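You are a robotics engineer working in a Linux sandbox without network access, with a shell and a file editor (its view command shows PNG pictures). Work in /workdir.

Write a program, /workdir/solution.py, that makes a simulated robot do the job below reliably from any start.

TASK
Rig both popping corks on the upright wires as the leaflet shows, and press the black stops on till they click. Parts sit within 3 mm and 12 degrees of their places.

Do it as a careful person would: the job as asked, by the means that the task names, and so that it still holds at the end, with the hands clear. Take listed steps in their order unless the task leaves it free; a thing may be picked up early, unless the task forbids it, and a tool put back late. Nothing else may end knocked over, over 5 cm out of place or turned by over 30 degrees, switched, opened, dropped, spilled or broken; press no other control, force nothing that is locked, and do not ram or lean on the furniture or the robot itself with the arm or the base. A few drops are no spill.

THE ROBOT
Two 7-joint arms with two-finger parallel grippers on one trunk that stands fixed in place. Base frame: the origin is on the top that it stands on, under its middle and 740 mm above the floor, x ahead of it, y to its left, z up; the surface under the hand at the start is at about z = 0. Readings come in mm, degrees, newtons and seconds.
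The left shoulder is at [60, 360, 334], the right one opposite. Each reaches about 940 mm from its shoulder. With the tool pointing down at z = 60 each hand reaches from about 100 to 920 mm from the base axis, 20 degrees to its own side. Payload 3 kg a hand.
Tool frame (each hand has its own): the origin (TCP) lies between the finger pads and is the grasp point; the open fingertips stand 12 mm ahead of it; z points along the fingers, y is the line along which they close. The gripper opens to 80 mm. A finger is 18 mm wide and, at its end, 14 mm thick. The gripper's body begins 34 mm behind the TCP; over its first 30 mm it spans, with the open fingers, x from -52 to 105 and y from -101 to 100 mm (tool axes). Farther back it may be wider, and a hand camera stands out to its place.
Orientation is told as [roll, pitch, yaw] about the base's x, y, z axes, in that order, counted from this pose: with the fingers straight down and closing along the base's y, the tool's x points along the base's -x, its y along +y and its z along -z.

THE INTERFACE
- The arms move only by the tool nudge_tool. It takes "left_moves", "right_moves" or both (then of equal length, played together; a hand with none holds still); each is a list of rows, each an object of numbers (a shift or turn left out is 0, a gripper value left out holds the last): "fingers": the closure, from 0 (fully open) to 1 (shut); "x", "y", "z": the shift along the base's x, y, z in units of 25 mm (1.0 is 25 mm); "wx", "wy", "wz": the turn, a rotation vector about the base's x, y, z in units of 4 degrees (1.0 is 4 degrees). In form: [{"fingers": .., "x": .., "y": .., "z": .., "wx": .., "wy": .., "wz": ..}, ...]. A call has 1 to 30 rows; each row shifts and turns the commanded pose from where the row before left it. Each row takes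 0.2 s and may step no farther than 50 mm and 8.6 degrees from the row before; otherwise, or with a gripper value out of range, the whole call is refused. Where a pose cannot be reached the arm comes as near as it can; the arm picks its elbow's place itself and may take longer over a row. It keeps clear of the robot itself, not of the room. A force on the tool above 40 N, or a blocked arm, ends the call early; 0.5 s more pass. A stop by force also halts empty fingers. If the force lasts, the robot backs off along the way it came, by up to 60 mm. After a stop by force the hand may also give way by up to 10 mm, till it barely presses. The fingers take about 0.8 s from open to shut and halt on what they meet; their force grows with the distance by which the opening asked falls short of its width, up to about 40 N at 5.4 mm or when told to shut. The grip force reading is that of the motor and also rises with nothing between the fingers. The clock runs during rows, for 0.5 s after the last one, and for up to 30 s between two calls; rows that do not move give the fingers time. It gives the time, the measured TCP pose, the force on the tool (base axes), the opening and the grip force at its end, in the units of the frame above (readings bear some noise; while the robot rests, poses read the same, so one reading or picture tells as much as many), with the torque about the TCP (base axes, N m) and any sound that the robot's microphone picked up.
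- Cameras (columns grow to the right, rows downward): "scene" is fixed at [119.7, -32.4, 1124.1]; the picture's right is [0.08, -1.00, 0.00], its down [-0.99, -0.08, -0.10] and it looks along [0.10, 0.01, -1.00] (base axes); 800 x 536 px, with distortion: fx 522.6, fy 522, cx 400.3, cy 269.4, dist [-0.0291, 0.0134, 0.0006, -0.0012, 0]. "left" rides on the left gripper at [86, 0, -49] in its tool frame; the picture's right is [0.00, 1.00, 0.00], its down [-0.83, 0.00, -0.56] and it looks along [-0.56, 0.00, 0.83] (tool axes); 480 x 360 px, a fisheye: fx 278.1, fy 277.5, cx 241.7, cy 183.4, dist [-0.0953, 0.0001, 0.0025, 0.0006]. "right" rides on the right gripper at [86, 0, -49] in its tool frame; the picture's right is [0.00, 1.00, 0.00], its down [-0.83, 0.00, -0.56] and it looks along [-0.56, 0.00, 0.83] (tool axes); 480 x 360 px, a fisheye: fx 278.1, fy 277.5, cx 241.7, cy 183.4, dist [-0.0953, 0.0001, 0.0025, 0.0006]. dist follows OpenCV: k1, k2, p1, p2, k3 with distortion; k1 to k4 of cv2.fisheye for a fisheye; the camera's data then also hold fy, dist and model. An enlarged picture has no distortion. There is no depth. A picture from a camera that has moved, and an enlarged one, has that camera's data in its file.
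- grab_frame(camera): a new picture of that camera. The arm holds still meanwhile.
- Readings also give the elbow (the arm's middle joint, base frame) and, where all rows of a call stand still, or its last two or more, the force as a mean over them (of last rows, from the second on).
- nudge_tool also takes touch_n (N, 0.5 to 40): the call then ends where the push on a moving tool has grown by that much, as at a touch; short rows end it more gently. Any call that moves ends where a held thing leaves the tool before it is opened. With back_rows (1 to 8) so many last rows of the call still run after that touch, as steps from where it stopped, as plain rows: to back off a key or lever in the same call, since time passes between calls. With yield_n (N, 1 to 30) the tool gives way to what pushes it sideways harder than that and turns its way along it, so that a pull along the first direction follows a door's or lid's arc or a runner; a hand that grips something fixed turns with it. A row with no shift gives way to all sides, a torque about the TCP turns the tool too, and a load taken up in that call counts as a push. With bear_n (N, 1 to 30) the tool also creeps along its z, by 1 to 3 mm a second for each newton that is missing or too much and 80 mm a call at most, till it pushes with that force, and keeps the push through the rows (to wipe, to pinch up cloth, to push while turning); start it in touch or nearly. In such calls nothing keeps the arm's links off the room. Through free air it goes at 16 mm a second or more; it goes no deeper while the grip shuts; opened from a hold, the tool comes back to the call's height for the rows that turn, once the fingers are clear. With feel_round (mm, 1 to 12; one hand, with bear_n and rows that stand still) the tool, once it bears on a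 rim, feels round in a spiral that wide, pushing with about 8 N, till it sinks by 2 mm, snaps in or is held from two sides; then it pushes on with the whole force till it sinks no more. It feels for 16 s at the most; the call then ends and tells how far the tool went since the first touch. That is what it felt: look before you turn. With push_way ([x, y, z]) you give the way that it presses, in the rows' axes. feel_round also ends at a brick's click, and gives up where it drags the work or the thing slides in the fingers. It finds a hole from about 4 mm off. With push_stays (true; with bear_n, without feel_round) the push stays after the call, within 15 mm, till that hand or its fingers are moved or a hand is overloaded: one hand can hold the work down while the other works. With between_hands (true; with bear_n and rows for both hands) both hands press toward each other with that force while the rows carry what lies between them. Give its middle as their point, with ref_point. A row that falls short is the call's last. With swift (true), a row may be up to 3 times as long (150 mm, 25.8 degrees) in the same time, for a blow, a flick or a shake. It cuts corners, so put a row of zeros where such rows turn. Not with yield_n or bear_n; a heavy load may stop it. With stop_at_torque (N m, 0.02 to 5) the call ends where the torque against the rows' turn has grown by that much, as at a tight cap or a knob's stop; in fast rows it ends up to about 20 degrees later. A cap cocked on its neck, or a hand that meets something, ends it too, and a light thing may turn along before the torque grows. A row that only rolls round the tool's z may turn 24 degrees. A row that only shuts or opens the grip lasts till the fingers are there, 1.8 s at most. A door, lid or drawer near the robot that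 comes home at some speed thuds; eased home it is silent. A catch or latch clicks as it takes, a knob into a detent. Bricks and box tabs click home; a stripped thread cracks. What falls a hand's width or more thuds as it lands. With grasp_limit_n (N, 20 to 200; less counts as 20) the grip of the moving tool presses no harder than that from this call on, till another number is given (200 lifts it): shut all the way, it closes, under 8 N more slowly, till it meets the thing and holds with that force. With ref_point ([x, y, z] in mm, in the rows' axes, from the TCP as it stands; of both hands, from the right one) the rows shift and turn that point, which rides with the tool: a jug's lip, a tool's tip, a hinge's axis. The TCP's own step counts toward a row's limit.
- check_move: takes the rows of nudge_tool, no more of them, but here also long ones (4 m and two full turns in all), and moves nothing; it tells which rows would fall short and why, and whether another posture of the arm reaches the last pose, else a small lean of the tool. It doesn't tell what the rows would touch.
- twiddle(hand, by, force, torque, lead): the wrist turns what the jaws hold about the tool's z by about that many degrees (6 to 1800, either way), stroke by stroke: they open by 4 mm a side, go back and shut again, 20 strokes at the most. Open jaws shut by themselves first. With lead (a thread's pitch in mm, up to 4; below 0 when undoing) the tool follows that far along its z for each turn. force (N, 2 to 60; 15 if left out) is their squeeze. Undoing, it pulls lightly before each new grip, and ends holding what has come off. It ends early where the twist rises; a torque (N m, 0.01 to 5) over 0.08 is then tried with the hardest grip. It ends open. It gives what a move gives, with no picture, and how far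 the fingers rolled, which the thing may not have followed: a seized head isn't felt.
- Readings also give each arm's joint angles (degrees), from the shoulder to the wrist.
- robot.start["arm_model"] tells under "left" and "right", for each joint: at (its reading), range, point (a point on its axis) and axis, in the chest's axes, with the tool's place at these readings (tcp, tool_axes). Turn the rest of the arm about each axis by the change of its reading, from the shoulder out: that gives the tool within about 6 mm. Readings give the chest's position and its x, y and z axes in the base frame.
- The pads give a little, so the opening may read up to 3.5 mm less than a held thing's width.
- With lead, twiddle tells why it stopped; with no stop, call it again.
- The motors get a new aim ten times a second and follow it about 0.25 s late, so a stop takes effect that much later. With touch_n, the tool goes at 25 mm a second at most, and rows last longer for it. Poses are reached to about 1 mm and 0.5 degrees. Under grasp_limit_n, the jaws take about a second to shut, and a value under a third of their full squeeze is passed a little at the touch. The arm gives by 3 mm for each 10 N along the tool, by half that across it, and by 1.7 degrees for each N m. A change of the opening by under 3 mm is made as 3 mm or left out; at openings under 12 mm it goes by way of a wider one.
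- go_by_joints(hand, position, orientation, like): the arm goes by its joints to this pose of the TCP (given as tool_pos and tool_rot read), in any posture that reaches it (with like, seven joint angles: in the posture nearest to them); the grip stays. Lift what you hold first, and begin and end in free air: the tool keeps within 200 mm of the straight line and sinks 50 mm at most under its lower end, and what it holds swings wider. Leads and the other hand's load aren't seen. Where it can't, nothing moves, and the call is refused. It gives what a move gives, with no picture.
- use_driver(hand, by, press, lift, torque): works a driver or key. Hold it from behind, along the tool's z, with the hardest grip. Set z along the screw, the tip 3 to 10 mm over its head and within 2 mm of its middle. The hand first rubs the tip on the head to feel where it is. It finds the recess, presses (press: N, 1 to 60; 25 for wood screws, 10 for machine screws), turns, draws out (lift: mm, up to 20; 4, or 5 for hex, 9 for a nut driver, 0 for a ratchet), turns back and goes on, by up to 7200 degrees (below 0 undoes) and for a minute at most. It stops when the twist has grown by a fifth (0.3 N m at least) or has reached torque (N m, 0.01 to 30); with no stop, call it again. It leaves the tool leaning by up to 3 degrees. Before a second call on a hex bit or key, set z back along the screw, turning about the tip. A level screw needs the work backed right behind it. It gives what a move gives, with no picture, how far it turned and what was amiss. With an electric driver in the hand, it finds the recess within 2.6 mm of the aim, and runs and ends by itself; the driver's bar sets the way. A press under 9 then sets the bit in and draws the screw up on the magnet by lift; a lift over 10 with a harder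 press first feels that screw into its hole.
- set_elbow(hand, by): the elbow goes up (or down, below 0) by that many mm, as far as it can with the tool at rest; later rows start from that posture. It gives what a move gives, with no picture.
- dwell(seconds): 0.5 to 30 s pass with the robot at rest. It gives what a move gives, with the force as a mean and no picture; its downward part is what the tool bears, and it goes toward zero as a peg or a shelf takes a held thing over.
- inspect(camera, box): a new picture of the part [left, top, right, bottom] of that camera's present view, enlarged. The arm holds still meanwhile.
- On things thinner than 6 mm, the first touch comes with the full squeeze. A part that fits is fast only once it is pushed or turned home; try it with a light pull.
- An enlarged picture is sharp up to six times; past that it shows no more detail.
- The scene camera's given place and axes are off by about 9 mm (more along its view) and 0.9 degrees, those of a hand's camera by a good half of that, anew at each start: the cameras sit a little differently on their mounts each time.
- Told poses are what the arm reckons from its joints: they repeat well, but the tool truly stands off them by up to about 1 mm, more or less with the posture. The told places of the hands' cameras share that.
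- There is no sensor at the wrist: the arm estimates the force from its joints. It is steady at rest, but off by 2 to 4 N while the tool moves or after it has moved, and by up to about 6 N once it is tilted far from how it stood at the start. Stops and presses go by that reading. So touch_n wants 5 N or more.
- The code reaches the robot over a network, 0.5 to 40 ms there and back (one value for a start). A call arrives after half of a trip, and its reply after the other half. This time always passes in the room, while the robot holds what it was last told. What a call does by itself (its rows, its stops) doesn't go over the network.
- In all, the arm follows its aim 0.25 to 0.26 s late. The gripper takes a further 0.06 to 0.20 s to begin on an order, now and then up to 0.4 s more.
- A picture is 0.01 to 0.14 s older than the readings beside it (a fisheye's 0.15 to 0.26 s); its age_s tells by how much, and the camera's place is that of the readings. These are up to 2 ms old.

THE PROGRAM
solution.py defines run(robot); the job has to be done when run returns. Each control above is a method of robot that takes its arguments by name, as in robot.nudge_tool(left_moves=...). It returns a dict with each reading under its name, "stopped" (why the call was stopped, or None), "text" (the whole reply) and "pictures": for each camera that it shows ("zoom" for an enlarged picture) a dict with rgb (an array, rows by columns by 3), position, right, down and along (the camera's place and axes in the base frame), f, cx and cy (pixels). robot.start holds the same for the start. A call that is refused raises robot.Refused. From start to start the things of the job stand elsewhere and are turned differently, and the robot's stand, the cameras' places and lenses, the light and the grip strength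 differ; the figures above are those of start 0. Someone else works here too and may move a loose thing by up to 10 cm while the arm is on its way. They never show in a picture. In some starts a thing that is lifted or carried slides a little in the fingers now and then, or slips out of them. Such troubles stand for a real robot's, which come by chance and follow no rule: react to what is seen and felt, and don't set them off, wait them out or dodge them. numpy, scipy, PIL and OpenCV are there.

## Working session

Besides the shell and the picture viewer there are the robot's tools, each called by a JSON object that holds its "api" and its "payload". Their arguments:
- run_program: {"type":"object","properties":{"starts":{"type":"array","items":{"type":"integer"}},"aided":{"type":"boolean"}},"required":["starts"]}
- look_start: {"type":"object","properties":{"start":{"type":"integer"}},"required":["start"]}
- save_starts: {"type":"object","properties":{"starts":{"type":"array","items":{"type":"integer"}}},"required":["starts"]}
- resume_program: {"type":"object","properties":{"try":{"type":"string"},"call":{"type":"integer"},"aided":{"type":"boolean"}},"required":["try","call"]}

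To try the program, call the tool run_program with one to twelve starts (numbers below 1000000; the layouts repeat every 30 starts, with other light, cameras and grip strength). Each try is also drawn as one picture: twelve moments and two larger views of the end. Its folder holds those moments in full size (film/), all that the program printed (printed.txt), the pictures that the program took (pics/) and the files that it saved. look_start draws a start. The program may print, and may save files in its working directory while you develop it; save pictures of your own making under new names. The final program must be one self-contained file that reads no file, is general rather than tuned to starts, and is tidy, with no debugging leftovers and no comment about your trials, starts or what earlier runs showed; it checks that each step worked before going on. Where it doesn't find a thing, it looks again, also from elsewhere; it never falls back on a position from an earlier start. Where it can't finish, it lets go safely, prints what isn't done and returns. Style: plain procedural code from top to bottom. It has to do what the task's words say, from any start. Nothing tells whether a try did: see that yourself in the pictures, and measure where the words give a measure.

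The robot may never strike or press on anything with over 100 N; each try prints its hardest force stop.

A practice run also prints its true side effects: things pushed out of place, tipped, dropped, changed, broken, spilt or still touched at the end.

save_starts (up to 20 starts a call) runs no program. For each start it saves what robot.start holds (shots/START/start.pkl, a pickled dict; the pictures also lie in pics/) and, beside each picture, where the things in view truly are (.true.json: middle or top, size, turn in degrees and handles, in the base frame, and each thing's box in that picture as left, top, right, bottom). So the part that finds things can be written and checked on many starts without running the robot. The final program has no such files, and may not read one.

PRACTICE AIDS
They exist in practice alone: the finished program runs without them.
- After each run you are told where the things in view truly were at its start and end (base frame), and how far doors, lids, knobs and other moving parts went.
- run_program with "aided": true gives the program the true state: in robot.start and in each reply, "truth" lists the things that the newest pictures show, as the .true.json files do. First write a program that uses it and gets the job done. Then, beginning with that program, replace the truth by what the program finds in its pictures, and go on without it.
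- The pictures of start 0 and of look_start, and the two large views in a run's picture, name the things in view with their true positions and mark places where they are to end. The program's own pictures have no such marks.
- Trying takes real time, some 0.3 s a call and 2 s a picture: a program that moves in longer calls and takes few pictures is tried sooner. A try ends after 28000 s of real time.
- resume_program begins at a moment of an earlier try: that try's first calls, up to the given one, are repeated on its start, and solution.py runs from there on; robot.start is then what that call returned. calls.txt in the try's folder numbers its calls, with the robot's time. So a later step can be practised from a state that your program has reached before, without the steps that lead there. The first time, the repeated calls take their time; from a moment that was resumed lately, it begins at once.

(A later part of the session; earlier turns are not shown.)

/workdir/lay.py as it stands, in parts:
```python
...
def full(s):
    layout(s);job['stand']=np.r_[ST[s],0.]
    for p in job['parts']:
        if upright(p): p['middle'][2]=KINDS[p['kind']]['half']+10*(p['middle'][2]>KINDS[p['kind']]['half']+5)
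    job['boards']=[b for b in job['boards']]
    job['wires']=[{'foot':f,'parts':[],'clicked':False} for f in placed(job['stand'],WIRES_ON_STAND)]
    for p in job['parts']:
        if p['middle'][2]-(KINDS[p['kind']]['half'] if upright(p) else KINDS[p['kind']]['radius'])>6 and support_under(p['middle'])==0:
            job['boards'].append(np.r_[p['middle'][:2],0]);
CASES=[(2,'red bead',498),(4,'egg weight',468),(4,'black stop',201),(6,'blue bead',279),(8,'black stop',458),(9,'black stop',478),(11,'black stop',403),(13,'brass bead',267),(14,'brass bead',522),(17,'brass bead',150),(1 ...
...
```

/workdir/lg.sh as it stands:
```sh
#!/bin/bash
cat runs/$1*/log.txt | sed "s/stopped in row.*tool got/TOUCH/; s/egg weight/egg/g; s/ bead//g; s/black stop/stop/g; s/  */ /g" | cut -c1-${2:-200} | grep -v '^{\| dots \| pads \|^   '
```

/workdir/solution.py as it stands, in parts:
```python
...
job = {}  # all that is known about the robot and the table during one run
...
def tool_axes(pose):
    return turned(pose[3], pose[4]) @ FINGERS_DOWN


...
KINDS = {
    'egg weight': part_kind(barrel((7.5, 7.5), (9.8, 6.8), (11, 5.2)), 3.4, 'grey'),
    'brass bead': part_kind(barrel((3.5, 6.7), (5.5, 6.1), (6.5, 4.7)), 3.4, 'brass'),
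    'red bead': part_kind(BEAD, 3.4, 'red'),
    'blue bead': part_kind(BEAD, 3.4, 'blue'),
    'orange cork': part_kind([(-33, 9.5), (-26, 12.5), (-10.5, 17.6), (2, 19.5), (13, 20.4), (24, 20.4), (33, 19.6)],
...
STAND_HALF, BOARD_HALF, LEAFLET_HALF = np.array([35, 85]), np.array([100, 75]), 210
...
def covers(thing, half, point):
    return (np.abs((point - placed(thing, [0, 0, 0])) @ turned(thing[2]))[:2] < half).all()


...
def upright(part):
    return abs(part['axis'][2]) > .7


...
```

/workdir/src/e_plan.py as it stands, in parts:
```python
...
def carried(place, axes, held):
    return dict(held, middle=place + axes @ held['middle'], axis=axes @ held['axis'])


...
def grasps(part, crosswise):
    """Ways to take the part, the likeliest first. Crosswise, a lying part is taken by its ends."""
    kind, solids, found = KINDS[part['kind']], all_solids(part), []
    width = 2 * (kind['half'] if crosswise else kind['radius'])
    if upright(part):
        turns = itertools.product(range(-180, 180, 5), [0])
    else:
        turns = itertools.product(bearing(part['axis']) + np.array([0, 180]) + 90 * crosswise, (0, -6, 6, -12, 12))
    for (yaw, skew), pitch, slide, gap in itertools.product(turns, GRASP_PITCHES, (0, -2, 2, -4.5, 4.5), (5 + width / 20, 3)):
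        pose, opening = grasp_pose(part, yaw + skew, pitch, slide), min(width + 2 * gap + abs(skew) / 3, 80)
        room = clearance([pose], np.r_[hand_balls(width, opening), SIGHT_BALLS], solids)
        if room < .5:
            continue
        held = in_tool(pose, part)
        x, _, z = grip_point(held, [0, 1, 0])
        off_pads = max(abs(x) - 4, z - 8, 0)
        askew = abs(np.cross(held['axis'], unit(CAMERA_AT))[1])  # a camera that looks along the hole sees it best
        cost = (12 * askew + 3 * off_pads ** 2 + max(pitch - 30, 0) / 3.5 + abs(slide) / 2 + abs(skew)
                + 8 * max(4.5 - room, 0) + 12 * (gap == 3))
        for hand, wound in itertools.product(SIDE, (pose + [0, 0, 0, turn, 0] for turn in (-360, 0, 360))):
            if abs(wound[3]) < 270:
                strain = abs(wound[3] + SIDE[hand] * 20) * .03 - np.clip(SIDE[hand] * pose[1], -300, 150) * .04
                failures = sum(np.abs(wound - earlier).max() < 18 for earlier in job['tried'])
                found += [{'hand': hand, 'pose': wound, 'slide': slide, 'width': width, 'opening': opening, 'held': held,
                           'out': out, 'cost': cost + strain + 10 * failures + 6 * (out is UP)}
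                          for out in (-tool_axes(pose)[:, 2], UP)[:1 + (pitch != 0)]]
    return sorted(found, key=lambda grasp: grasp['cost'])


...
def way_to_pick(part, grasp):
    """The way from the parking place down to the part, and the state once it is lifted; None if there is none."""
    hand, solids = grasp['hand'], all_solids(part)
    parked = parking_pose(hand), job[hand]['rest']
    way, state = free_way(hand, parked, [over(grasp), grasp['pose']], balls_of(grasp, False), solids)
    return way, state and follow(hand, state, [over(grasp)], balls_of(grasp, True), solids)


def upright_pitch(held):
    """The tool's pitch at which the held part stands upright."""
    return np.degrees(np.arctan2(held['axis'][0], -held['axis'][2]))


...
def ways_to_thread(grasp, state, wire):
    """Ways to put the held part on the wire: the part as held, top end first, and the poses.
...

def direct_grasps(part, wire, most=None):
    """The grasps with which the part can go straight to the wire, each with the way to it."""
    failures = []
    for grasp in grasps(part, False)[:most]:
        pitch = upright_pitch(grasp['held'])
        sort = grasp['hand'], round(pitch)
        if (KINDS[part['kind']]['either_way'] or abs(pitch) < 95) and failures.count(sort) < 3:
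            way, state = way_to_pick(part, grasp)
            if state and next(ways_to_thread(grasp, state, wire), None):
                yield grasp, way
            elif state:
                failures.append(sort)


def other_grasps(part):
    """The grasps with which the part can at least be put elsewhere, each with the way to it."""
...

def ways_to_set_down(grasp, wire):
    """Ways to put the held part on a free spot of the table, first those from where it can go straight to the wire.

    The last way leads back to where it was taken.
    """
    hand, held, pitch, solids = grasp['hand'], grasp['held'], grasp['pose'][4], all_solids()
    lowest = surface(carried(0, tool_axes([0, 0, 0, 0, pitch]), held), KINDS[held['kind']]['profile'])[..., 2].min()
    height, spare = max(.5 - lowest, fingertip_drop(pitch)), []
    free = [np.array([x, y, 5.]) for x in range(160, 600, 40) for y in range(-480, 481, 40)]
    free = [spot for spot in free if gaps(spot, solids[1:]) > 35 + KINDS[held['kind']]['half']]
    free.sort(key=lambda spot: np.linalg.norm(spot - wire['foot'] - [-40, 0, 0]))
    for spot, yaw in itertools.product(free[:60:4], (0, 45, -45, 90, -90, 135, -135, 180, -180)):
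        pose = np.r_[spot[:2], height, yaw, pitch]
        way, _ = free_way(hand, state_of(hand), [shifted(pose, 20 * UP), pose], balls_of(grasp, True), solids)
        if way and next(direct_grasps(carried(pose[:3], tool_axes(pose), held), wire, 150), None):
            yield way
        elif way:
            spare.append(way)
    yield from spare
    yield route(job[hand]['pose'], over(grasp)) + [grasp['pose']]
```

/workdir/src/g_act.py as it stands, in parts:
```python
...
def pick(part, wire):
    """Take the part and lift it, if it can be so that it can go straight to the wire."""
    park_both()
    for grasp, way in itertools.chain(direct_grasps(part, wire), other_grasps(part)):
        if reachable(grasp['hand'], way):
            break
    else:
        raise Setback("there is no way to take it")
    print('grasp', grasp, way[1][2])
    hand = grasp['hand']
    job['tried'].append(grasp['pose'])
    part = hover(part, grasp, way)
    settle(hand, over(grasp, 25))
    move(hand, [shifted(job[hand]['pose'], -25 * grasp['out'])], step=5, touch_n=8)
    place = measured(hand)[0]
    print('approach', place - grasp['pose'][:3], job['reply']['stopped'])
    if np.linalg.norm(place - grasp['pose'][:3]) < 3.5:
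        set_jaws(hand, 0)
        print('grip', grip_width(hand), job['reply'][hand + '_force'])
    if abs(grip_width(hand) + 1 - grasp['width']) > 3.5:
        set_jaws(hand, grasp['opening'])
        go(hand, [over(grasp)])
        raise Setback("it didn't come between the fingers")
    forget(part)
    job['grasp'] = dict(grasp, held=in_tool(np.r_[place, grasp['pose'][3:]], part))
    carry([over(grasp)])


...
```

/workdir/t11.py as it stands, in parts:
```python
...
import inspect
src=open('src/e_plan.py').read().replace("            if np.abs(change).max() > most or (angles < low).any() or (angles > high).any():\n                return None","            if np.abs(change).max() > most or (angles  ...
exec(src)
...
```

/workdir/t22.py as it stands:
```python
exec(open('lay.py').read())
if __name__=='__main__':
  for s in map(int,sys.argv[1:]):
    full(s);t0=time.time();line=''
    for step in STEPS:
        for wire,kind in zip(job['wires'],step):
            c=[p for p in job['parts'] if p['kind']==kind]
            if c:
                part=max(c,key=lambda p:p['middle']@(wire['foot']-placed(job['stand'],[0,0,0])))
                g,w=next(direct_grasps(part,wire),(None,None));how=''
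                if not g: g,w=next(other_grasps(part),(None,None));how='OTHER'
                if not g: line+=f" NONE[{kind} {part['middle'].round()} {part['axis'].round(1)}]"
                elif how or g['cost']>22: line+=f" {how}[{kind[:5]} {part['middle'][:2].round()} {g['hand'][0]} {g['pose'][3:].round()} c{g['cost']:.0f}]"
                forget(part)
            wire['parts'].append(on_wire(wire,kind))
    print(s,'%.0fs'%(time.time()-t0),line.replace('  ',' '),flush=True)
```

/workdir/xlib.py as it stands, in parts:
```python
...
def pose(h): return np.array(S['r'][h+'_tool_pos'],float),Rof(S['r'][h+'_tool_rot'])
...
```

View /workdir/v/x.png

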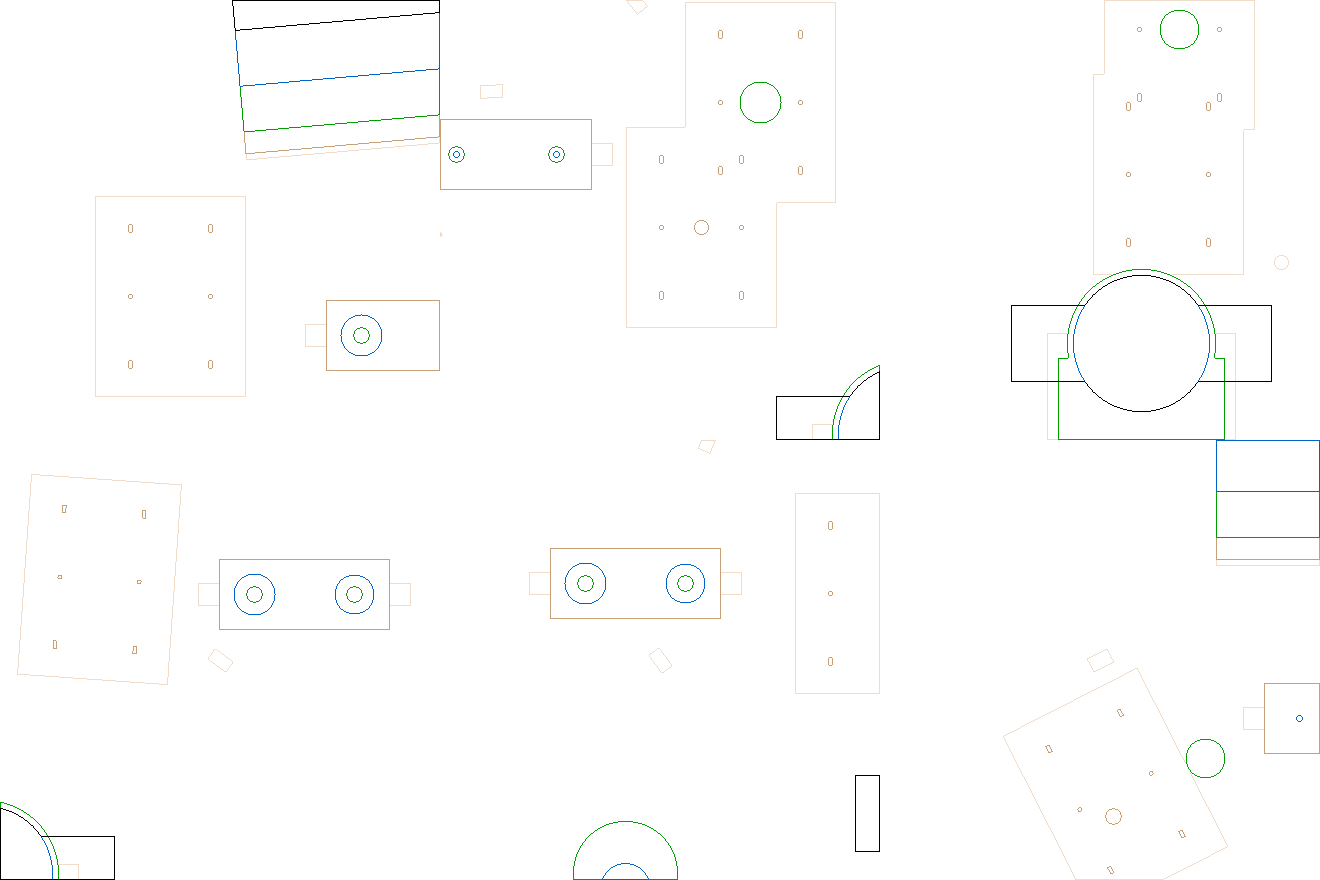

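```bash
cd /workdir && python - <<'EOF'
import re
p='src/e_plan.py';s=open(p).read()
a=s.index('def direct_grasps');b=s.index('def ways_to_set_down')
s=s[:a]+'''def ways_to_take(part, wire, detours=True):
    """Grasps, each with the way to it, the likeliest first.

    A detour is a grasp with which the part needn't reach the wire: it can be put elsewhere and taken anew.
    """
    plain, failures = grasps(part, False), []
    choices = [(grasp['cost'], True, grasp) for grasp in plain[:None if detours else 150]]
    if detours:
        choices += [(grasp['cost'] + 35, False, grasp) for grasp in plain + ([] if upright(part) else grasps(part, True))]
    for _, direct, grasp in sorted(choices, key=lambda choice: choice[0]):
        pitch = upright_pitch(grasp['held'])
        sort = grasp['hand'], round(pitch)
        if direct and (failures.count(sort) >= 3 or abs(pitch) > 95 and not KINDS[part['kind']]['either_way']):
            continue
        way, state = way_to_pick(part, grasp)
        if state and (not direct or next(ways_to_thread(grasp, state, wire), None)):
            yield grasp, way
        elif state:
            failures.append(sort)


'''+s[b:]
s=s.replace("next(direct_grasps(carried(pose[:3], tool_axes(pose), held), wire, 150), None)","next(ways_to_take(carried(pose[:3], tool_axes(pose), held), wire, detours=False), None)")
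s=s.replace("+ 8 * max(4.5 - room, 0) + 12 * (gap == 3))","+ 8 * max(4.5 - room, 0) + 12 * (gap == 3) + 15 * crosswise)")
open(p,'w').write(s)
p='src/g_act.py';s=open(p).read()
s=s.replace("itertools.chain(direct_grasps(part, wire), other_grasps(part))","ways_to_take(part, wire)")
open(p,'w').write(s)
p='t22.py';s=open(p).read()
s=s.replace("""g,w=next(direct_grasps(part,wire),(None,None));how=''
                if not g: g,w=next(other_grasps(part),(None,None));how='OTHER'""","""g,w=next(ways_to_take(part,wire),(None,None));how=''
                if g and not next(ways_to_thread(g,way_to_pick(part,g)[1],wire),None): how='OTHER'""")
open(p,'w').write(s)
p='lay.py';s=open(p).read()
s=s.replace("job['boards'].append(np.r_[p['middle'][:2],0]);","""for off in ([0,0],[60,0],[-60,0],[0,50],[0,-50],[60,50],[60,-50],[-60,50],[-60,-50]):
                b=np.r_[p['middle'][:2]+off,0]
                if not any(covers(b,BOARD_HALF+12,q['middle']) and q['middle'][2]-(KINDS[q['kind']]['half'] if upright(q) else KINDS[q['kind']]['radius'])<6 for q in job['parts']): break
            job['boards'].append(b)""")
open(p,'w').write(s)
EOF
export OMP_NUM_THREADS=1; (python t22.py 5 11 17 & python t22.py 6 10 13; wait); cat src/*.py > solution.py
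```

```text
6 19s  OTHER[black [274. 124.] l [ 48. -25.] c4]
5 26s 
10 20s  OTHER[black [213. -35.] l [ 36. -12.] c7]
11 25s  OTHER[black [403. 55.] l [-177. -25.] c18]
13 21s  [black [424. -79.] r [71. 0.] c30]
17 59s 
```

{"api": "run_program", "payload": {"starts": [1,2,4,6], "aided": true}}

```text
start 1: the program ran to its end; ended at 119 s after 110 calls; force stops 0; side effects: pc weight1 is still touched; picture: runs/018_start1/film.png
truly, at the start (base frame, mm): egg weight middle [225.0, -130.0, 11.0], turned 177.0 degrees; brass bead middle [483.0, -407.0, 7.0], turned -21.0 degrees; orange popping cork middle [403.0, -2.0, 33.0], turned 47.0 degrees; red bead middle [473.0, -227.0, 7.0], turned -68.0 degrees; egg weight middle [429.0, -96.0, 11.0], turned -145.0 degrees; brass bead middle [244.0, 4.0, 7.0], turned 60.0 degrees; green popping cork middle [184.0, 117.0, 33.0], turned 139.0 degrees; blue bead middle [190.0, 229.0, 7.0], turned 59.0 degrees; line stop middle [409.0, -165.0, 7.0], turned -44.0 degrees; line stop middle [205.0, -84.0, 7.0], turned -103.0 degrees; cork leaflet middle [612.0, -120.0, 133.0], turned -88.0 degrees; bead peg board middle [330.0, -295.0, 9.0], turned -90.0 degrees
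truly, at the end (base frame, mm): egg weight middle [225.0, -130.0, 11.0], turned 177.0 degrees; brass bead middle [483.0, -407.0, 7.0], turned -21.0 degrees; orange popping cork middle [403.0, -2.0, 33.0], turned 47.0 degrees; red bead middle [473.0, -227.0, 7.0], turned -68.0 degrees; egg weight middle [459.0, -95.0, 63.0], turned -145.0 degrees; brass bead middle [244.0, 4.0, 7.0], turned 60.0 degrees; green popping cork middle [184.0, 117.0, 33.0], turned 139.0 degrees; blue bead middle [190.0, 229.0, 7.0], turned 59.0 degrees; line stop middle [409.0, -165.0, 7.0], turned -44.0 degrees; line stop middle [205.0, -84.0, 7.0], turned -103.0 degrees; cork leaflet middle [612.0, -120.0, 133.0], turned -88.0 degrees; bead peg board middle [330.0, -295.0, 9.0], turned -90.0 degrees; cork peg board middle [330.0, 175.0, 9.0], turned -90.0 degrees

start 2: the program ran to its end; ended at 110 s after 108 calls; force stops 0; side effects: pc weight1 is still touched; picture: runs/018_start2/film.png
truly, at the start (base frame, mm): egg weight middle [456.0, -82.0, 11.0], turned -60.0 degrees; brass bead middle [449.0, -175.0, 7.0], turned 8.0 degrees; orange popping cork middle [236.0, -201.0, 43.0], turned -34.0 degrees; red bead middle [498.0, -41.0, 7.0], turned -103.0 degrees; egg weight middle [383.0, 180.0, 21.0], turned 109.0 degrees; brass bead middle [305.0, -62.0, 7.0], turned -69.0 degrees; green popping cork middle [350.0, 341.0, 33.0], turned -111.0 degrees; blue bead middle [434.0, 173.0, 17.0], turned -82.0 degrees; line stop middle [291.0, -400.0, 7.0], turned 13.0 degrees; line stop middle [452.0, -418.0, 7.0], turned -114.0 degrees; cork leaflet middle [657.0, -193.0, 133.0], turned -80.0 degrees; cork peg board middle [473.0, 159.0, 9.0], turned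 -91.0 degrees
truly, at the end (base frame, mm): egg weight middle [456.0, -82.0, 11.0], turned -60.0 degrees; brass bead middle [449.0, -175.0, 7.0], turned 8.0 degrees; orange popping cork middle [236.0, -201.0, 43.0], turned -34.0 degrees; red bead middle [498.0, -41.0, 7.0], turned -103.0 degrees; egg weight middle [410.0, 169.0, 73.0], turned 109.0 degrees; brass bead middle [305.0, -62.0, 7.0], turned -69.0 degrees; green popping cork middle [350.0, 341.0, 33.0], turned -111.0 degrees; blue bead middle [434.0, 173.0, 17.0], turned -82.0 degrees; line stop middle [291.0, -400.0, 7.0], turned 13.0 degrees; line stop middle [452.0, -418.0, 7.0], turned -114.0 degrees; cork peg board middle [473.0, 159.0, 9.0], turned -91.0 degrees; cork leaflet middle [657.0, -193.0, 133.0], turned -80.0 degrees; bead peg board middle [320.0, -271.0, 9.0], turned -91.0 degrees

start 4: the program ran to its end; ended at 111 s after 107 calls; force stops 0; side effects: pc weight0 is still touched; picture: runs/018_start4/film.png
truly, at the start (base frame, mm): egg weight middle [210.0, 235.0, 21.0], turned -63.0 degrees; brass bead middle [191.0, -111.0, 7.0], turned -106.0 degrees; orange popping cork middle [475.0, -274.0, 43.0], turned 90.0 degrees; red bead middle [175.0, -260.0, 7.0], turned -173.0 degrees; egg weight middle [468.0, -17.0, 11.0], turned -121.0 degrees; brass bead middle [321.0, 154.0, 17.0], turned -3.0 degrees; green popping cork middle [441.0, 196.0, 33.0], turned 37.0 degrees; blue bead middle [258.0, 146.0, 17.0], turned 55.0 degrees; line stop middle [458.0, -324.0, 17.0], turned -112.0 degrees; line stop middle [201.0, -341.0, 7.0], turned -7.0 degrees; cork leaflet middle [617.0, -17.0, 133.0], turned -95.0 degrees; bead peg board middle [384.0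, -272.0, 9.0], turned -89.0 degrees; cork peg board middle [273.0, 151.0, 9.0], turned -116.0 degrees
truly, at the end (base frame, mm): egg weight middle [237.0, 223.0, 73.0], turned -63.0 degrees; brass bead middle [191.0, -111.0, 7.0], turned -106.0 degrees; orange popping cork middle [475.0, -274.0, 43.0], turned 90.0 degrees; red bead middle [175.0, -260.0, 7.0], turned -173.0 degrees; egg weight middle [468.0, -17.0, 11.0], turned -121.0 degrees; brass bead middle [321.0, 154.0, 17.0], turned -3.0 degrees; green popping cork middle [441.0, 196.0, 33.0], turned 37.0 degrees; blue bead middle [258.0, 146.0, 17.0], turned 55.0 degrees; line stop middle [458.0, -324.0, 17.0], turned -112.0 degrees; line stop middle [201.0, -341.0, 7.0], turned -7.0 degrees; cork peg board middle [273.0, 151.0, 9.0], turned -116.0 degrees; bead peg board middle [384.0, -272.0, 9.0], turned -89.0 degrees; cork leaflet middle [617.0, -17.0, 133.0], turned -95.0 degrees

start 6: the program ran to its end; ended at 111 s after 108 calls; force stops 0; side effects: pc weight0 is still touched; picture: runs/018_start6/film.png
truly, at the start (base frame, mm): egg weight middle [339.0, 204.0, 21.0], turned -111.0 degrees; orange popping cork middle [442.0, -8.0, 33.0], turned 100.0 degrees; red bead middle [504.0, -208.0, 7.0], turned 167.0 degrees; egg weight middle [227.0, -81.0, 11.0], turned -47.0 degrees; brass bead middle [481.0, -65.0, 7.0], turned 95.0 degrees; green popping cork middle [398.0, 387.0, 33.0], turned -166.0 degrees; blue bead middle [279.0, 73.0, 7.0], turned -110.0 degrees; line stop middle [274.0, 124.0, 7.0], turned 54.0 degrees; line stop middle [432.0, -332.0, 7.0], turned 141.0 degrees; cork leaflet middle [624.0, 83.0, 133.0], turned -96.0 degrees; cork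 peg board middle [355.0, 245.0, 9.0], turned -94.0 degrees; bead peg board middle [330.0, -195.0, 9.0], turned -90.0 degrees
truly, at the end (base frame, mm): egg weight middle [369.0, 203.0, 73.0], turned -111.0 degrees; brass bead middle [114.0, -80.0, 7.0], turned -144.0 degrees; orange popping cork middle [442.0, -8.0, 33.0], turned 100.0 degrees; red bead middle [504.0, -208.0, 7.0], turned 167.0 degrees; egg weight middle [227.0, -81.0, 11.0], turned -47.0 degrees; brass bead middle [481.0, -65.0, 7.0], turned 95.0 degrees; green popping cork middle [398.0, 387.0, 33.0], turned -166.0 degrees; blue bead middle [279.0, 73.0, 7.0], turned -110.0 degrees; line stop middle [274.0, 124.0, 7.0], turned 54.0 degrees; line stop middle [432.0, -332.0, 7.0], turned 141.0 degrees; cork peg board middle [355.0, 245.0, 9.0], turned -94.0 degrees; cork leaflet middle [624.0, 83.0, 133.0], turned -96.0 degrees; bead peg board middle [330.0, -195.0, 9.0], turned -90.0 degrees
```

```bash
cd /workdir; ./lg.sh 018_start1 | tail -30
```

```text
[108 v30] turn left [ -0.23 0.63 0.23 340.06 -60.03 0.06] 0.32
[123 v30]
[340.06 -60.03 0.06]
[ 518.02 -123.05 2. ]
([330. 174. 0.] [ 332. -296. 1.])
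[123 v30] ===== egg
[143 v32] glance right {egg [429.57 -94.91 11. ] [0. 0. 1.] 0.94} {egg [430.24 -95.02 11.01] [ 0. -0. 1.] 0.90}
[150 v32] grasp {right [430.24 -95.02 16.15 0. 30. ] 0 15.00 26.50 {egg [-2.57 0. 4.45] [ 0.5 -0. -0.87] 0.90 True} [ 0.5 -0. 0.87] 2.86} 110.00
[156 v33] hover {egg [429.69 -95.62 11.07] [ 0. -0. 1.] 0.95}
[161 v33] approach [ 0.21 0.12 -0.25] None
[162 v33] grip 14.00 (-1.70 -1.00 -0.40)
[165 v34] Traceback (most recent call last):
 File "solution.py", line 1461, in run
 try: _run(Spy(robot))
 ~~~~^^^^^^^^^^^^
 File "solution.py", line 1422, in run
 rig(wire, kind)
 ~~~^^^^^^^^^^^^
 File "solution.py", line 1394, in rig
 thread(wire)
 ~~~~~~^^^^^^
 File "solution.py", line 1334, in thread
 see_held()
 ~~~~~~~~^^
 File "solution.py", line 1248, in see_held
 print('held', before, 'still', still, 'slid', slid, 'SLID' * (slid[0] > still[0] + .3))
 ~~~~~~~^~~~~~~~~~~~~~~~~~~~~~~~~~~
TypeError: can't multiply sequence by non-int of type 'numpy.bool'

[165 v34] END 118.60
```

```bash
cd /workdir && sed -i "s/'SLID' \* (slid\[0\] > still\[0\] + .3)/'SLID' * bool(slid[0] > still[0] + .3)/" src/g_act.py && cat src/*.py > solution.py && python -m pyflakes solution.py 2>/dev/null | head; python -c "import ast;ast.parse(open('solution.py').read())"; grep -n "SLID" solution.py
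```

```text
1248:    print('held', before, 'still', still, 'slid', slid, 'SLID' * bool(slid[0] > still[0] + .3))
```

{"api": "run_program", "payload": {"starts": [1,2,4,6], "aided": true}}

```text
start 1: the program ran to its end; ended at 766 s after 581 calls; force stops 0; side effects: none; picture: runs/019_start1/film.png
truly, at the start (base frame, mm): egg weight middle [225.0, -130.0, 11.0], turned 177.0 degrees; brass bead middle [483.0, -407.0, 7.0], turned -21.0 degrees; orange popping cork middle [403.0, -2.0, 33.0], turned 47.0 degrees; red bead middle [473.0, -227.0, 7.0], turned -68.0 degrees; egg weight middle [429.0, -96.0, 11.0], turned -145.0 degrees; brass bead middle [244.0, 4.0, 7.0], turned 60.0 degrees; green popping cork middle [184.0, 117.0, 33.0], turned 139.0 degrees; blue bead middle [190.0, 229.0, 7.0], turned 59.0 degrees; line stop middle [409.0, -165.0, 7.0], turned -44.0 degrees; line stop middle [205.0, -84.0, 7.0], turned -103.0 degrees; cork leaflet middle [612.0, -120.0, 133.0], turned -88.0 degrees; bead peg board middle [330.0, -295.0, 9.0], turned -90.0 degrees
truly, at the end (base frame, mm): egg weight middle [340.0, -110.0, 61.0], turned 171.0 degrees; brass bead middle [340.0, -109.0, 79.0], turned -71.0 degrees; orange popping cork middle [340.0, -11.0, 118.0], turned 52.0 degrees; red bead middle [340.0, -10.0, 158.0], turned -72.0 degrees; egg weight middle [340.0, -10.0, 61.0], turned -133.0 degrees; green popping cork middle [341.0, -110.0, 118.0], turned 162.0 degrees; blue bead middle [340.0, -110.0, 158.0], turned 54.0 degrees; line stop middle [340.0, -110.0, 193.0], turned 16.0 degrees; line stop middle [340.0, -10.0, 193.0], turned 80.0 degrees; bead peg board middle [330.0, -295.0, 9.0], turned -90.0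 degrees

start 2: the program ran to its end; ended at 942 s after 585 calls; force stops 1, the hardest at 78 N; side effects: none; picture: runs/019_start2/film.png
truly, at the start (base frame, mm): egg weight middle [456.0, -82.0, 11.0], turned -60.0 degrees; brass bead middle [449.0, -175.0, 7.0], turned 8.0 degrees; orange popping cork middle [236.0, -201.0, 43.0], turned -34.0 degrees; red bead middle [498.0, -41.0, 7.0], turned -103.0 degrees; egg weight middle [383.0, 180.0, 21.0], turned 109.0 degrees; brass bead middle [305.0, -62.0, 7.0], turned -69.0 degrees; green popping cork middle [350.0, 341.0, 33.0], turned -111.0 degrees; blue bead middle [434.0, 173.0, 17.0], turned -82.0 degrees; line stop middle [291.0, -400.0, 7.0], turned 13.0 degrees; line stop middle [452.0, -418.0, 7.0], turned -114.0 degrees; cork leaflet middle [657.0, -193.0, 133.0], turned -80.0 degrees; cork peg board middle [473.0, 159.0, 9.0], turned -91.0 degrees
truly, at the end (base frame, mm): egg weight middle [390.0, -110.0, 61.0], turned -55.0 degrees; brass bead middle [391.0, -110.0, 79.0], turned -6.0 degrees; orange popping cork middle [389.0, -10.0, 118.0], turned -41.0 degrees; red bead middle [390.0, -9.0, 158.0], turned -97.0 degrees; egg weight middle [390.0, -10.0, 61.0], turned 109.0 degrees; brass bead middle [390.0, -10.0, 79.0], turned -44.0 degrees; green popping cork middle [389.0, -110.0, 118.0], turned -106.0 degrees; blue bead middle [434.0, 173.0, 17.0], turned -82.0 degrees; line stop middle [291.0, -400.0, 7.0], turned 13.0 degrees; line stop middle [452.0, -418.0, 7.0], turned -114.0 degrees; bead peg board middle [320.0, -271.0, 9.0], turned -91.0 degrees

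start 4: the program ran to its end; ended at 703 s after 502 calls; force stops 0; side effects: none; picture: runs/019_start4/film.png
truly, at the start (base frame, mm): egg weight middle [210.0, 235.0, 21.0], turned -63.0 degrees; brass bead middle [191.0, -111.0, 7.0], turned -106.0 degrees; orange popping cork middle [475.0, -274.0, 43.0], turned 90.0 degrees; red bead middle [175.0, -260.0, 7.0], turned -173.0 degrees; egg weight middle [468.0, -17.0, 11.0], turned -121.0 degrees; brass bead middle [321.0, 154.0, 17.0], turned -3.0 degrees; green popping cork middle [441.0, 196.0, 33.0], turned 37.0 degrees; blue bead middle [258.0, 146.0, 17.0], turned 55.0 degrees; line stop middle [458.0, -324.0, 17.0], turned -112.0 degrees; line stop middle [201.0, -341.0, 7.0], turned -7.0 degrees; cork leaflet middle [617.0, -17.0, 133.0], turned -95.0 degrees; bead peg board middle [384.0, -272.0, 9.0], turned -89.0 degrees; cork peg board middle [273.0, 151.0, 9.0], turned -116.0 degrees
truly, at the end (base frame, mm): egg weight middle [389.0, -10.0, 61.0], turned -57.0 degrees; brass bead middle [390.0, -110.0, 79.0], turned -121.0 degrees; orange popping cork middle [390.0, -10.0, 118.0], turned 86.0 degrees; red bead middle [390.0, -10.0, 158.0], turned 177.0 degrees; egg weight middle [391.0, -110.0, 61.0], turned -117.0 degrees; brass bead middle [390.0, -10.0, 79.0], turned 18.0 degrees; green popping cork middle [389.0, -109.0, 118.0], turned 42.0 degrees; blue bead middle [391.0, -110.0, 158.0], turned 68.0 degrees; line stop middle [390.0, -10.0, 193.0], turned 13.0 degrees; line stop middle [390.0, -110.0, 193.0], turned 135.0 degrees; bead peg board middle [385.0, -272.0, 9.0], turned -89.0 degrees

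start 6: the program ran to its end; ended at 892 s after 607 calls; force stops 1, the hardest at 44 N; side effects: none; picture: runs/019_start6/film.png
truly, at the start (base frame, mm): egg weight middle [339.0, 204.0, 21.0], turned -111.0 degrees; orange popping cork middle [442.0, -8.0, 33.0], turned 100.0 degrees; red bead middle [504.0, -208.0, 7.0], turned 167.0 degrees; egg weight middle [227.0, -81.0, 11.0], turned -47.0 degrees; brass bead middle [481.0, -65.0, 7.0], turned 95.0 degrees; green popping cork middle [398.0, 387.0, 33.0], turned -166.0 degrees; blue bead middle [279.0, 73.0, 7.0], turned -110.0 degrees; line stop middle [274.0, 124.0, 7.0], turned 54.0 degrees; line stop middle [432.0, -332.0, 7.0], turned 141.0 degrees; cork leaflet middle [624.0, 83.0, 133.0], turned -96.0 degrees; cork peg board middle [355.0, 245.0, 9.0], turned -94.0 degrees; bead peg board middle [330.0, -195.0, 9.0], turned -90.0 degrees
truly, at the end (base frame, mm): egg weight middle [341.0, 90.0, 61.0], turned -126.0 degrees; orange popping cork middle [340.0, 90.0, 118.0], turned 98.0 degrees; red bead middle [340.0, 90.0, 158.0], turned 166.0 degrees; egg weight middle [340.0, -10.0, 61.0], turned -53.0 degrees; brass bead middle [341.0, 90.0, 79.0], turned -118.0 degrees; green popping cork middle [340.0, -11.0, 118.0], turned -158.0 degrees; blue bead middle [340.0, -10.0, 158.0], turned -125.0 degrees; line stop middle [340.0, 90.0, 193.0], turned -125.0 degrees; line stop middle [340.0, -10.0, 193.0], turned -45.0 degrees; cork peg board middle [355.0, 245.0, 9.0], turned -94.0 degrees
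```

```bash
cd /workdir && ./lg.sh 019_start2 220 | tail -70
```

```text
[600 v88] glance right {red [498.43 -40.41 7.11] [ 0. -0. 1.] 1.19 True} {red [498.16 -40.03 7. ] [ 0. -0. 1.] 1.22}
[610 v88] grasp {right [496.28 -40.71 15.64 200. 20. ] 2 14 25.40 {red [-1.08 -0. 8.8 ] [ 0.34 0. -0.94] 1.22 True} [0. 0. 1.] 30.46} 110.00
[617 v89] hover {red [498.08 -40.52 7.14] [-0. -0. 1.] 1.14}
[622 v89] approach [ 0.1 -4.9 22.06] stopped in row 3 (right hand): the arm was blocked (hand on something outside); the commanded pose is now the measured one
[625 v89] The red: it didn't come between the fingers.
[637 v91] glance right {red [498.08 -40.52 7.14] [-0. -0. 1.] 1.14 True} {red [498.22 -40.14 7. ] [ 0. -0. 1.] 1.22}
[648 v91] grasp {right [502.65 -39.36 13.3 10. 0. ] 4.50 14 25.40 {red [ 4.5 -0. 6.3] [-0. -0. -1.] 1.22 True} [-0. -0. 1.] 33.19} 250.00
[652 v92] hover {red [498.9 -40.49 7.13] [ 0. -0. 1.] 1.19}
[656 v92] approach [ 1.06 -0.19 7.3 ] stopped in row 6 (right hand): the arm was blocked; the commanded pose is now the measured one
[658 v92] The red: it didn't come between the fingers.
[667 v94] glance right {red [498.9 -40.49 7.13] [ 0. -0. 1.] 1.19 True} {red [498.34 -40.16 7. ] [ 0. -0. 1.] 1.22}
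[678 v94] grasp {right [496.46 -40.84 15.64 200. 20. ] 2 14 25.40 {red [-1.07 -0. 8.8 ] [ 0.34 0. -0.94] 1.22 True} [0. 0. 1.] 40.45} 110.00
[685 v95] hover {red [498.12 -40.52 7.14] [-0. -0. 1.] 1.16}
[691 v95] approach [ 0.86 -2.39 21.76] TOUCH
[694 v95] The red: it didn't come between the fingers.
[705 v97] glance right {red [498.12 -40.52 7.14] [-0. -0. 1.] 1.16 True} {red [498.52 -39.95 7. ] [ 0. -0. 1.] 1.22}
[719 v97] grasp {right [502.96 -39.17 13.3 10. 0. ] 4.50 14 25.40 {red [ 4.5 -0. 6.3] [-0. -0. -1.] 1.22 True} [-0. -0. 1.] 45.59} 250.00
[724 v98] hover {red [498.91 -40.68 7.09] [0. 0. 1.] 1.19}
[728 v98] approach [2.65 0.4 7.4 ] stopped in row 6 (right hand): the arm was blocked; the commanded pose is now the measured one
[729 v98] The red: it didn't come between the fingers.
[738 v100] glance right {red [498.91 -40.68 7.09] [0. 0. 1.] 1.19 True} {red [498.3 -39.93 7. ] [ 0. -0. 1.] 1.22}
[752 v100] grasp {right [496.42 -40.62 15.64 200. 20. ] 2 14 25.40 {red [-1.07 -0. 8.8 ] [ 0.34 0. -0.94] 1.22 True} [0. 0. 1.] 50.46} 110.00
[759 v101] hover {red [497.98 -40.47 7.15] [-0. -0. 1.] 1.15}
[765 v101] approach [ 1.4 -3.85 16.56] stopped in row 3 (right hand): the arm was blocked; the commanded pose is now the measured one
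[767 v101] The red: it didn't come between the fingers.
[777 v103] glance right {red [497.98 -40.47 7.15] [-0. -0. 1.] 1.15 True} {red [498.33 -40.21 7. ] [ 0. -0. 1.] 1.22}
[795 v103] grasp {right [502.76 -39.43 13.3 10. 0. ] 4.50 14 25.40 {red [ 4.5 -0. 6.3] [-0. -0. -1.] 1.22 True} [-0. -0. 1.] 53.88} 250.00
[800 v104] hover {red [498.46 -40.51 7.12] [ 0. -0. 1.] 1.18}
[804 v104] approach [ 1.41 -1.07 4.5 ] stopped in row 6 (right hand): the arm was blocked; the commanded pose is now the measured one
[805 v104] The red: it didn't come between the fingers.
[814 v106] glance right {red [498.46 -40.51 7.12] [ 0. -0. 1.] 1.18 True} {red [498.31 -40. 7. ] [ 0. -0. 1.] 1.22}
[831 v106] grasp {right [496.43 -40.69 15.64 200. 20. ] 2 14 25.40 {red [-1.07 -0. 8.8 ] [ 0.34 0. -0.94] 1.22 True} [0. 0. 1.] 60.45} 110.00
[837 v107] hover {red [498.06 -40.42 7.14] [-0. -0. 1.] 1.15}
[847 v107] approach [ 0.92 -1.59 18.46] TOUCH
[850 v107] The red: it didn't come between the fingers.
[860 v109] glance right {red [498.06 -40.42 7.14] [-0. -0. 1.] 1.15 True} {red [498.35 -40.14 7. ] [ 0. -0. 1.] 1.22}
[880 v109] grasp {right [502.78 -39.36 13.3 10. 0. ] 4.50 14 25.40 {red [ 4.5 -0. 6.3] [-0. -0. -1.] 1.22 True} [-0. -0. 1.] 64.12} 250.00
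[885 v110] hover {red [498.6 -40.61 7.13] [0. 0. 1.] 1.17}
[889 v110] approach [ 1.57 0.73 10.9 ] stopped in row 5 (right hand): the arm was blocked; the commanded pose is now the measured one
[890 v110] The red: it didn't come between the fingers.
[899 v112] glance right {red [498.6 -40.61 7.13] [0. 0. 1.] 1.17 True} {red [498.27 -40.01 7. ] [ 0. -0. 1.] 1.22}
[918 v112] grasp {right [496.39 -40.69 15.64 200. 20. ] 2 14 25.40 {red [-1.07 -0. 8.8 ] [ 0.34 0. -0.94] 1.22 True} [0. 0. 1.] 70.45} 110.00
[925 v113] hover {red [498.31 -40.43 7.14] [-0. -0. 1.] 1.15}
[932 v113] approach [-0.03 -8.39 21.46] stopped in row 2 (right hand): the arm was blocked (hand on something outside); the commanded pose is now the measured one
[935 v113] The red: it didn't come between the fingers.
[945 v115] glance right {red [498.31 -40.43 7.14] [-0. -0. 1.] 1.15 True} {red [498.32 -39.98 7. ] [ 0. -0. 1.] 1.22}
[966 v115] grasp {right [502.75 -39.19 13.3 10. 0. ] 4.50 14 25.40 {red [ 4.5 -0. 6.3] [-0. -0. -1.] 1.22 True} [-0. -0. 1.] 74.11} 250.00
[971 v116] hover {red [498.74 -40.54 7.11] [ 0. -0. 1.] 1.19}
[975 v116] approach [2.13 0.46 8.5 ] stopped in row 6 (right hand): the arm was blocked (forearm on something outside); the commanded pose is now the measured one
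[976 v116] The red: it didn't come between the fingers.
[985 v118] glance right {red [498.74 -40.54 7.11] [ 0. -0. 1.] 1.19 True} {red [498.06 -40.05 7. ] [ 0. -0. 1.] 1.22}
[1006 v118] grasp {right [496.18 -40.74 15.64 200. 20. ] 2 14 25.40 {red [-1.08 -0. 8.8 ] [ 0.34 0. -0.94] 1.22 True} [0. 0. 1.] 80.46} 110.00
[1012 v119] hover {red [498.38 -40.36 7.13] [-0. -0. 1.] 1.17}
[1018 v119] approach [ -2.8 -11.86 16.86] stopped in row 1 (right hand): the arm was blocked; the commanded pose is now the measured one
[1019 v119] The red: it didn't come between the fingers.
[1030 v121] glance right {red [498.38 -40.36 7.13] [-0. -0. 1.] 1.17 True} {red [498.24 -40.12 7. ] [ 0. -0. 1.] 1.22}
[1053 v121] grasp {right [502.67 -39.34 13.3 10. 0. ] 4.50 14 25.40 {red [ 4.5 -0. 6.3] [-0. -0. -1.] 1.22 True} [-0. -0. 1.] 83.38} 250.00
[1057 v122] hover {red [498.86 -40.39 7.12] [ 0. -0. 1.] 1.18}
[1061 v122] approach [ 1.5 -0.49 1.8 ] None
[1062 v122] grip 12.30 (-2.10 0.10 -0.60)
[1065 v123] held [ 5.9 7.98 -180. ] still (1.32 [ 6.34 8.38 -179.93]) slid (1.33 [ 6.93 8.08 -178.97]) 
[1065 v123] way 15.00 -0.07 170.00
[1075 v125] wire 0.86 [ 0.61 -0.2 0. ]
[1076 v126] held [ 6.34 8.38 -179.93] still (1.38 [ 6.55 8.3 -179.77]) slid (1.39 [ 7.23 7.91 -179.35]) 
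[1086 v126] lower [ 1.3 0.67 172.79] False (-0.30 -2.40 0.90) None
[1087 v126] let go None
[1088 v126] Giving up: the red couldn't be put on its wire.
[1091 v126] The wire by the orange dot still lacks: red, stop.
[1091 v126] The wire by the green dot still lacks: blue, stop.
[1091 v126] END 941.80
```

```bash
cd /workdir && for s in 1 4 6; do echo "-- $s"; ./lg.sh 019_start$s 200 | grep "The \|=====\|SLID\|set down\|Giving\|END\|Look"; done; grep -n "force\|stopped" runs/019_start6/calls.txt | head; head -c 600 runs/019_start6/calls.txt
```

```text
-- 1
[126 v30] ===== egg
[200 v38] ===== egg
[233 v42] held [ -1.51 4.84 160. ] still (0.61 [ -1.33 5.12 159.61]) slid (0.95 [ -0.22 4.74 160.11]) SLID
[265 v46] ===== brass
[320 v54] ===== brass
[375 v62] ===== orange cork
[439 v70] ===== green cork
[507 v78] ===== red
[559 v86] ===== blue
[584 v89] The blue: it is no longer in its place.
[658 v101] ===== stop
[796 v116] The stop: it didn't go onto the wire.
[805 v117] set down [ 240. 0. 13.72 -135. 0. ] 250.00
[892 v125] ===== stop
[950 v133] The wire by the orange dot is rigged.
[950 v133] The wire by the green dot is rigged.
[950 v133] END 765.60
-- 4
[126 v30] ===== egg
[194 v38] ===== egg
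[218 v41] The egg: it didn't come between the fingers.
[253 v44] The egg: it didn't come between the fingers.
[317 v52] ===== brass
[377 v60] ===== brass
[435 v68] ===== orange cork
[500 v76] ===== green cork
[570 v84] ===== red
[625 v92] ===== blue
[686 v100] ===== stop
[742 v108] ===== stop
[864 v116] The wire by the orange dot is rigged.
[864 v116] The wire by the green dot is rigged.
[864 v116] END 702.60
-- 6
[130 v30] ===== egg
[200 v38] ===== egg
[222 v40] The egg: the right arm was stopped on its way (stopped in row 18 (right hand): the force on the tool passed its limit at 44 N (the readings are from after the stop); the commanded pose is no
[246 v43] The egg: it is no longer in its place.
[326 v55] ===== brass
[348 v58] The brass: it didn't come between the fingers.
[374 v61] The brass: it didn't come between the fingers.
[436 v69] ===== brass
[495 v77] ===== orange cork
[564 v85] ===== green cork
[609 v92] held [ -0.84 5.63 149.42] still (0.89 [ -0.67 6.16 147.98]) slid (1.21 [ -2.78 8.03 149.25]) SLID
[630 v93] ===== red
[690 v101] ===== blue
[740 v109] ===== stop
[754 v112] The stop: it lies otherwise than it seemed.
[764 v113] The stop: it lies otherwise than it seemed.
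[773 v114] The stop: it lies otherwise than it seemed.
[783 v115] The stop: it lies otherwise than it seemed.
[802 v116] The stop: it didn't come between the fingers.
[825 v119] The stop: it lies otherwise than it seemed.
[835 v120] The stop: it lies otherwise than it seemed.
[856 v121] The stop: it didn't come between the fingers.
[885 v124] The stop: it lies otherwise than it seemed.
[895 v125] The stop: it lies otherwise than it seemed.
[952 v131] ===== stop
[1012 v139] The wire by the orange dot is rigged.
[1012 v139] The wire by the green dot is rigged.
[1012 v139] END 892.20
1 0.0 s check_move
2 2.5 s nudge_tool
3 2.6 s check_move
4 6.3 s nudge_tool
5 7.4 s nudge_tool
6 7.4 s inspect
7 8.5 s nudge_tool
8 8.5 s inspect
9 9.8 s nudge_tool
10 11.2 s nudge_tool
11 11.2 s inspect
12 12.1 s nudge_tool
13 12.1 s inspect
14 13.4 s nudge_tool
15 13.7 s check_move
16 15.4 s nudge_tool
17 15.4 s inspect
18 15.4 s check_move
19 16.9 s nudge_tool
20 16.9 s inspect
21 17.0 s check_move
22 18.5 s nudge_tool
23 18.5 s inspect
24 18.5 s check_move
25 20.4 s nudge_tool
26 20.4 s inspect
27 20.4 s check_move
28 21.9 s nudge_tool
29 21.9 s inspect
30 22.0 s check_move
31 23.5 s nudge
```

View /workdir/runs/019_start2/film.png

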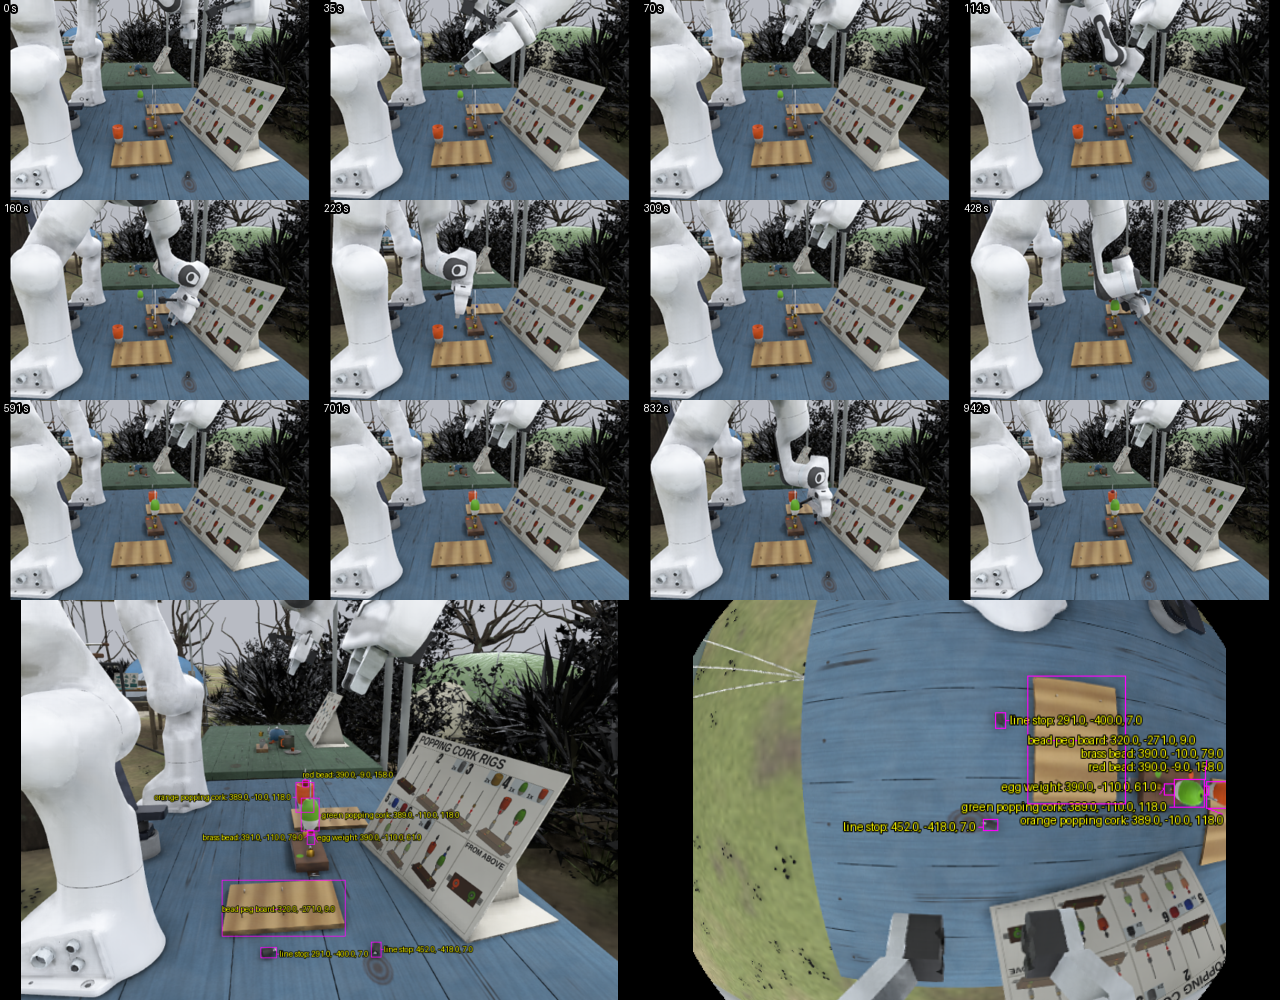

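```bash
cd /workdir && sed -n '/turn left/,/=====/p' runs/019_start2/log.txt | cut -c1-150; grep -n "stopped\|The " runs/019_start2/log.txt | head -8 | cut -c1-250; ls runs/019_start2/film runs/019_start2 | head -30
```

```text
[104 v30] turn left [ -0.02  -0.04  -0.12 389.65 -59.74  -0.02] 0.20
[126 v30]
[389.65 -59.74  -0.02]
[ 564.46 -209.21   10.  ]
([472. 160.  -1.] [ 320. -270.   -2.])
{orange cork [ 235.79 -199.18   42.99] [ 0. -0.  1.] 1.39}
{brass bead [305.09 -60.91   6.5 ] [0. 0. 1.] 1.23}
{brass bead [ 450.92 -174.46    6.49] [-0.  0.  1.] 1.22}
{green cork [349.69 341.    32.98] [ 0. -0.  1.] 1.21}
{blue bead [434.43 173.49  16.99] [-0. -0.  1.] 1.21}
{red bead [499.19 -39.66   7.  ] [-0. -0.  1.] 1.19}
{egg weight [382.66 180.07  21.  ] [ 0. -0.  1.] 1.13}
{egg weight [457.07 -80.86  11.  ] [-0.  0.  1.] 0.87}
{black stop [ 291.24 -398.69    6.45] [ 0.97  0.23 -0.  ] 0.73}
{black stop [ 452.23 -417.09    6.45] [-0.4  -0.92 -0.  ] 0.63}
[126 v30] ===== egg weight
57:[282 v48] The brass bead: the right arm was stopped on its way (stopped in row 20 (right hand): the force on the tool passed its limit at 78 N (the readings are from after the stop); the commanded pose is now the measured one).
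113:[552 v83] approach [-0.75 -1.62 41.86] stopped in row 2 (right hand): the force on the tool changed by as much as was asked; the commanded pose now lies on the row's line, as far along as the tool got
114:[554 v83] The red bead: it didn't come between the fingers.
118:[588 v86] approach [ 1.03  0.73 12.8 ] stopped in row 5 (right hand): the arm was blocked (forearm on something outside); the commanded pose is now the measured one
119:[590 v86] The red bead: it didn't come between the fingers.
123:[622 v89] approach [ 0.1  -4.9  22.06] stopped in row 3 (right hand): the arm was blocked (hand on something outside); the commanded pose is now the measured one
124:[625 v89] The red bead: it didn't come between the fingers.
128:[656 v92] approach [ 1.06 -0.19  7.3 ] stopped in row 6 (right hand): the arm was blocked; the commanded pose is now the measured one
runs/019_start2:
calls.txt
film
film.png
log.txt
pics
printed.txt
solution.py
views

runs/019_start2/film:
00_0s.png
01_35s.png
02_70s.png
03_114s.png
04_160s.png
05_223s.png
06_309s.png
07_428s.png
08_591s.png
09_701s.png
10_832s.png
11_942s.png
```

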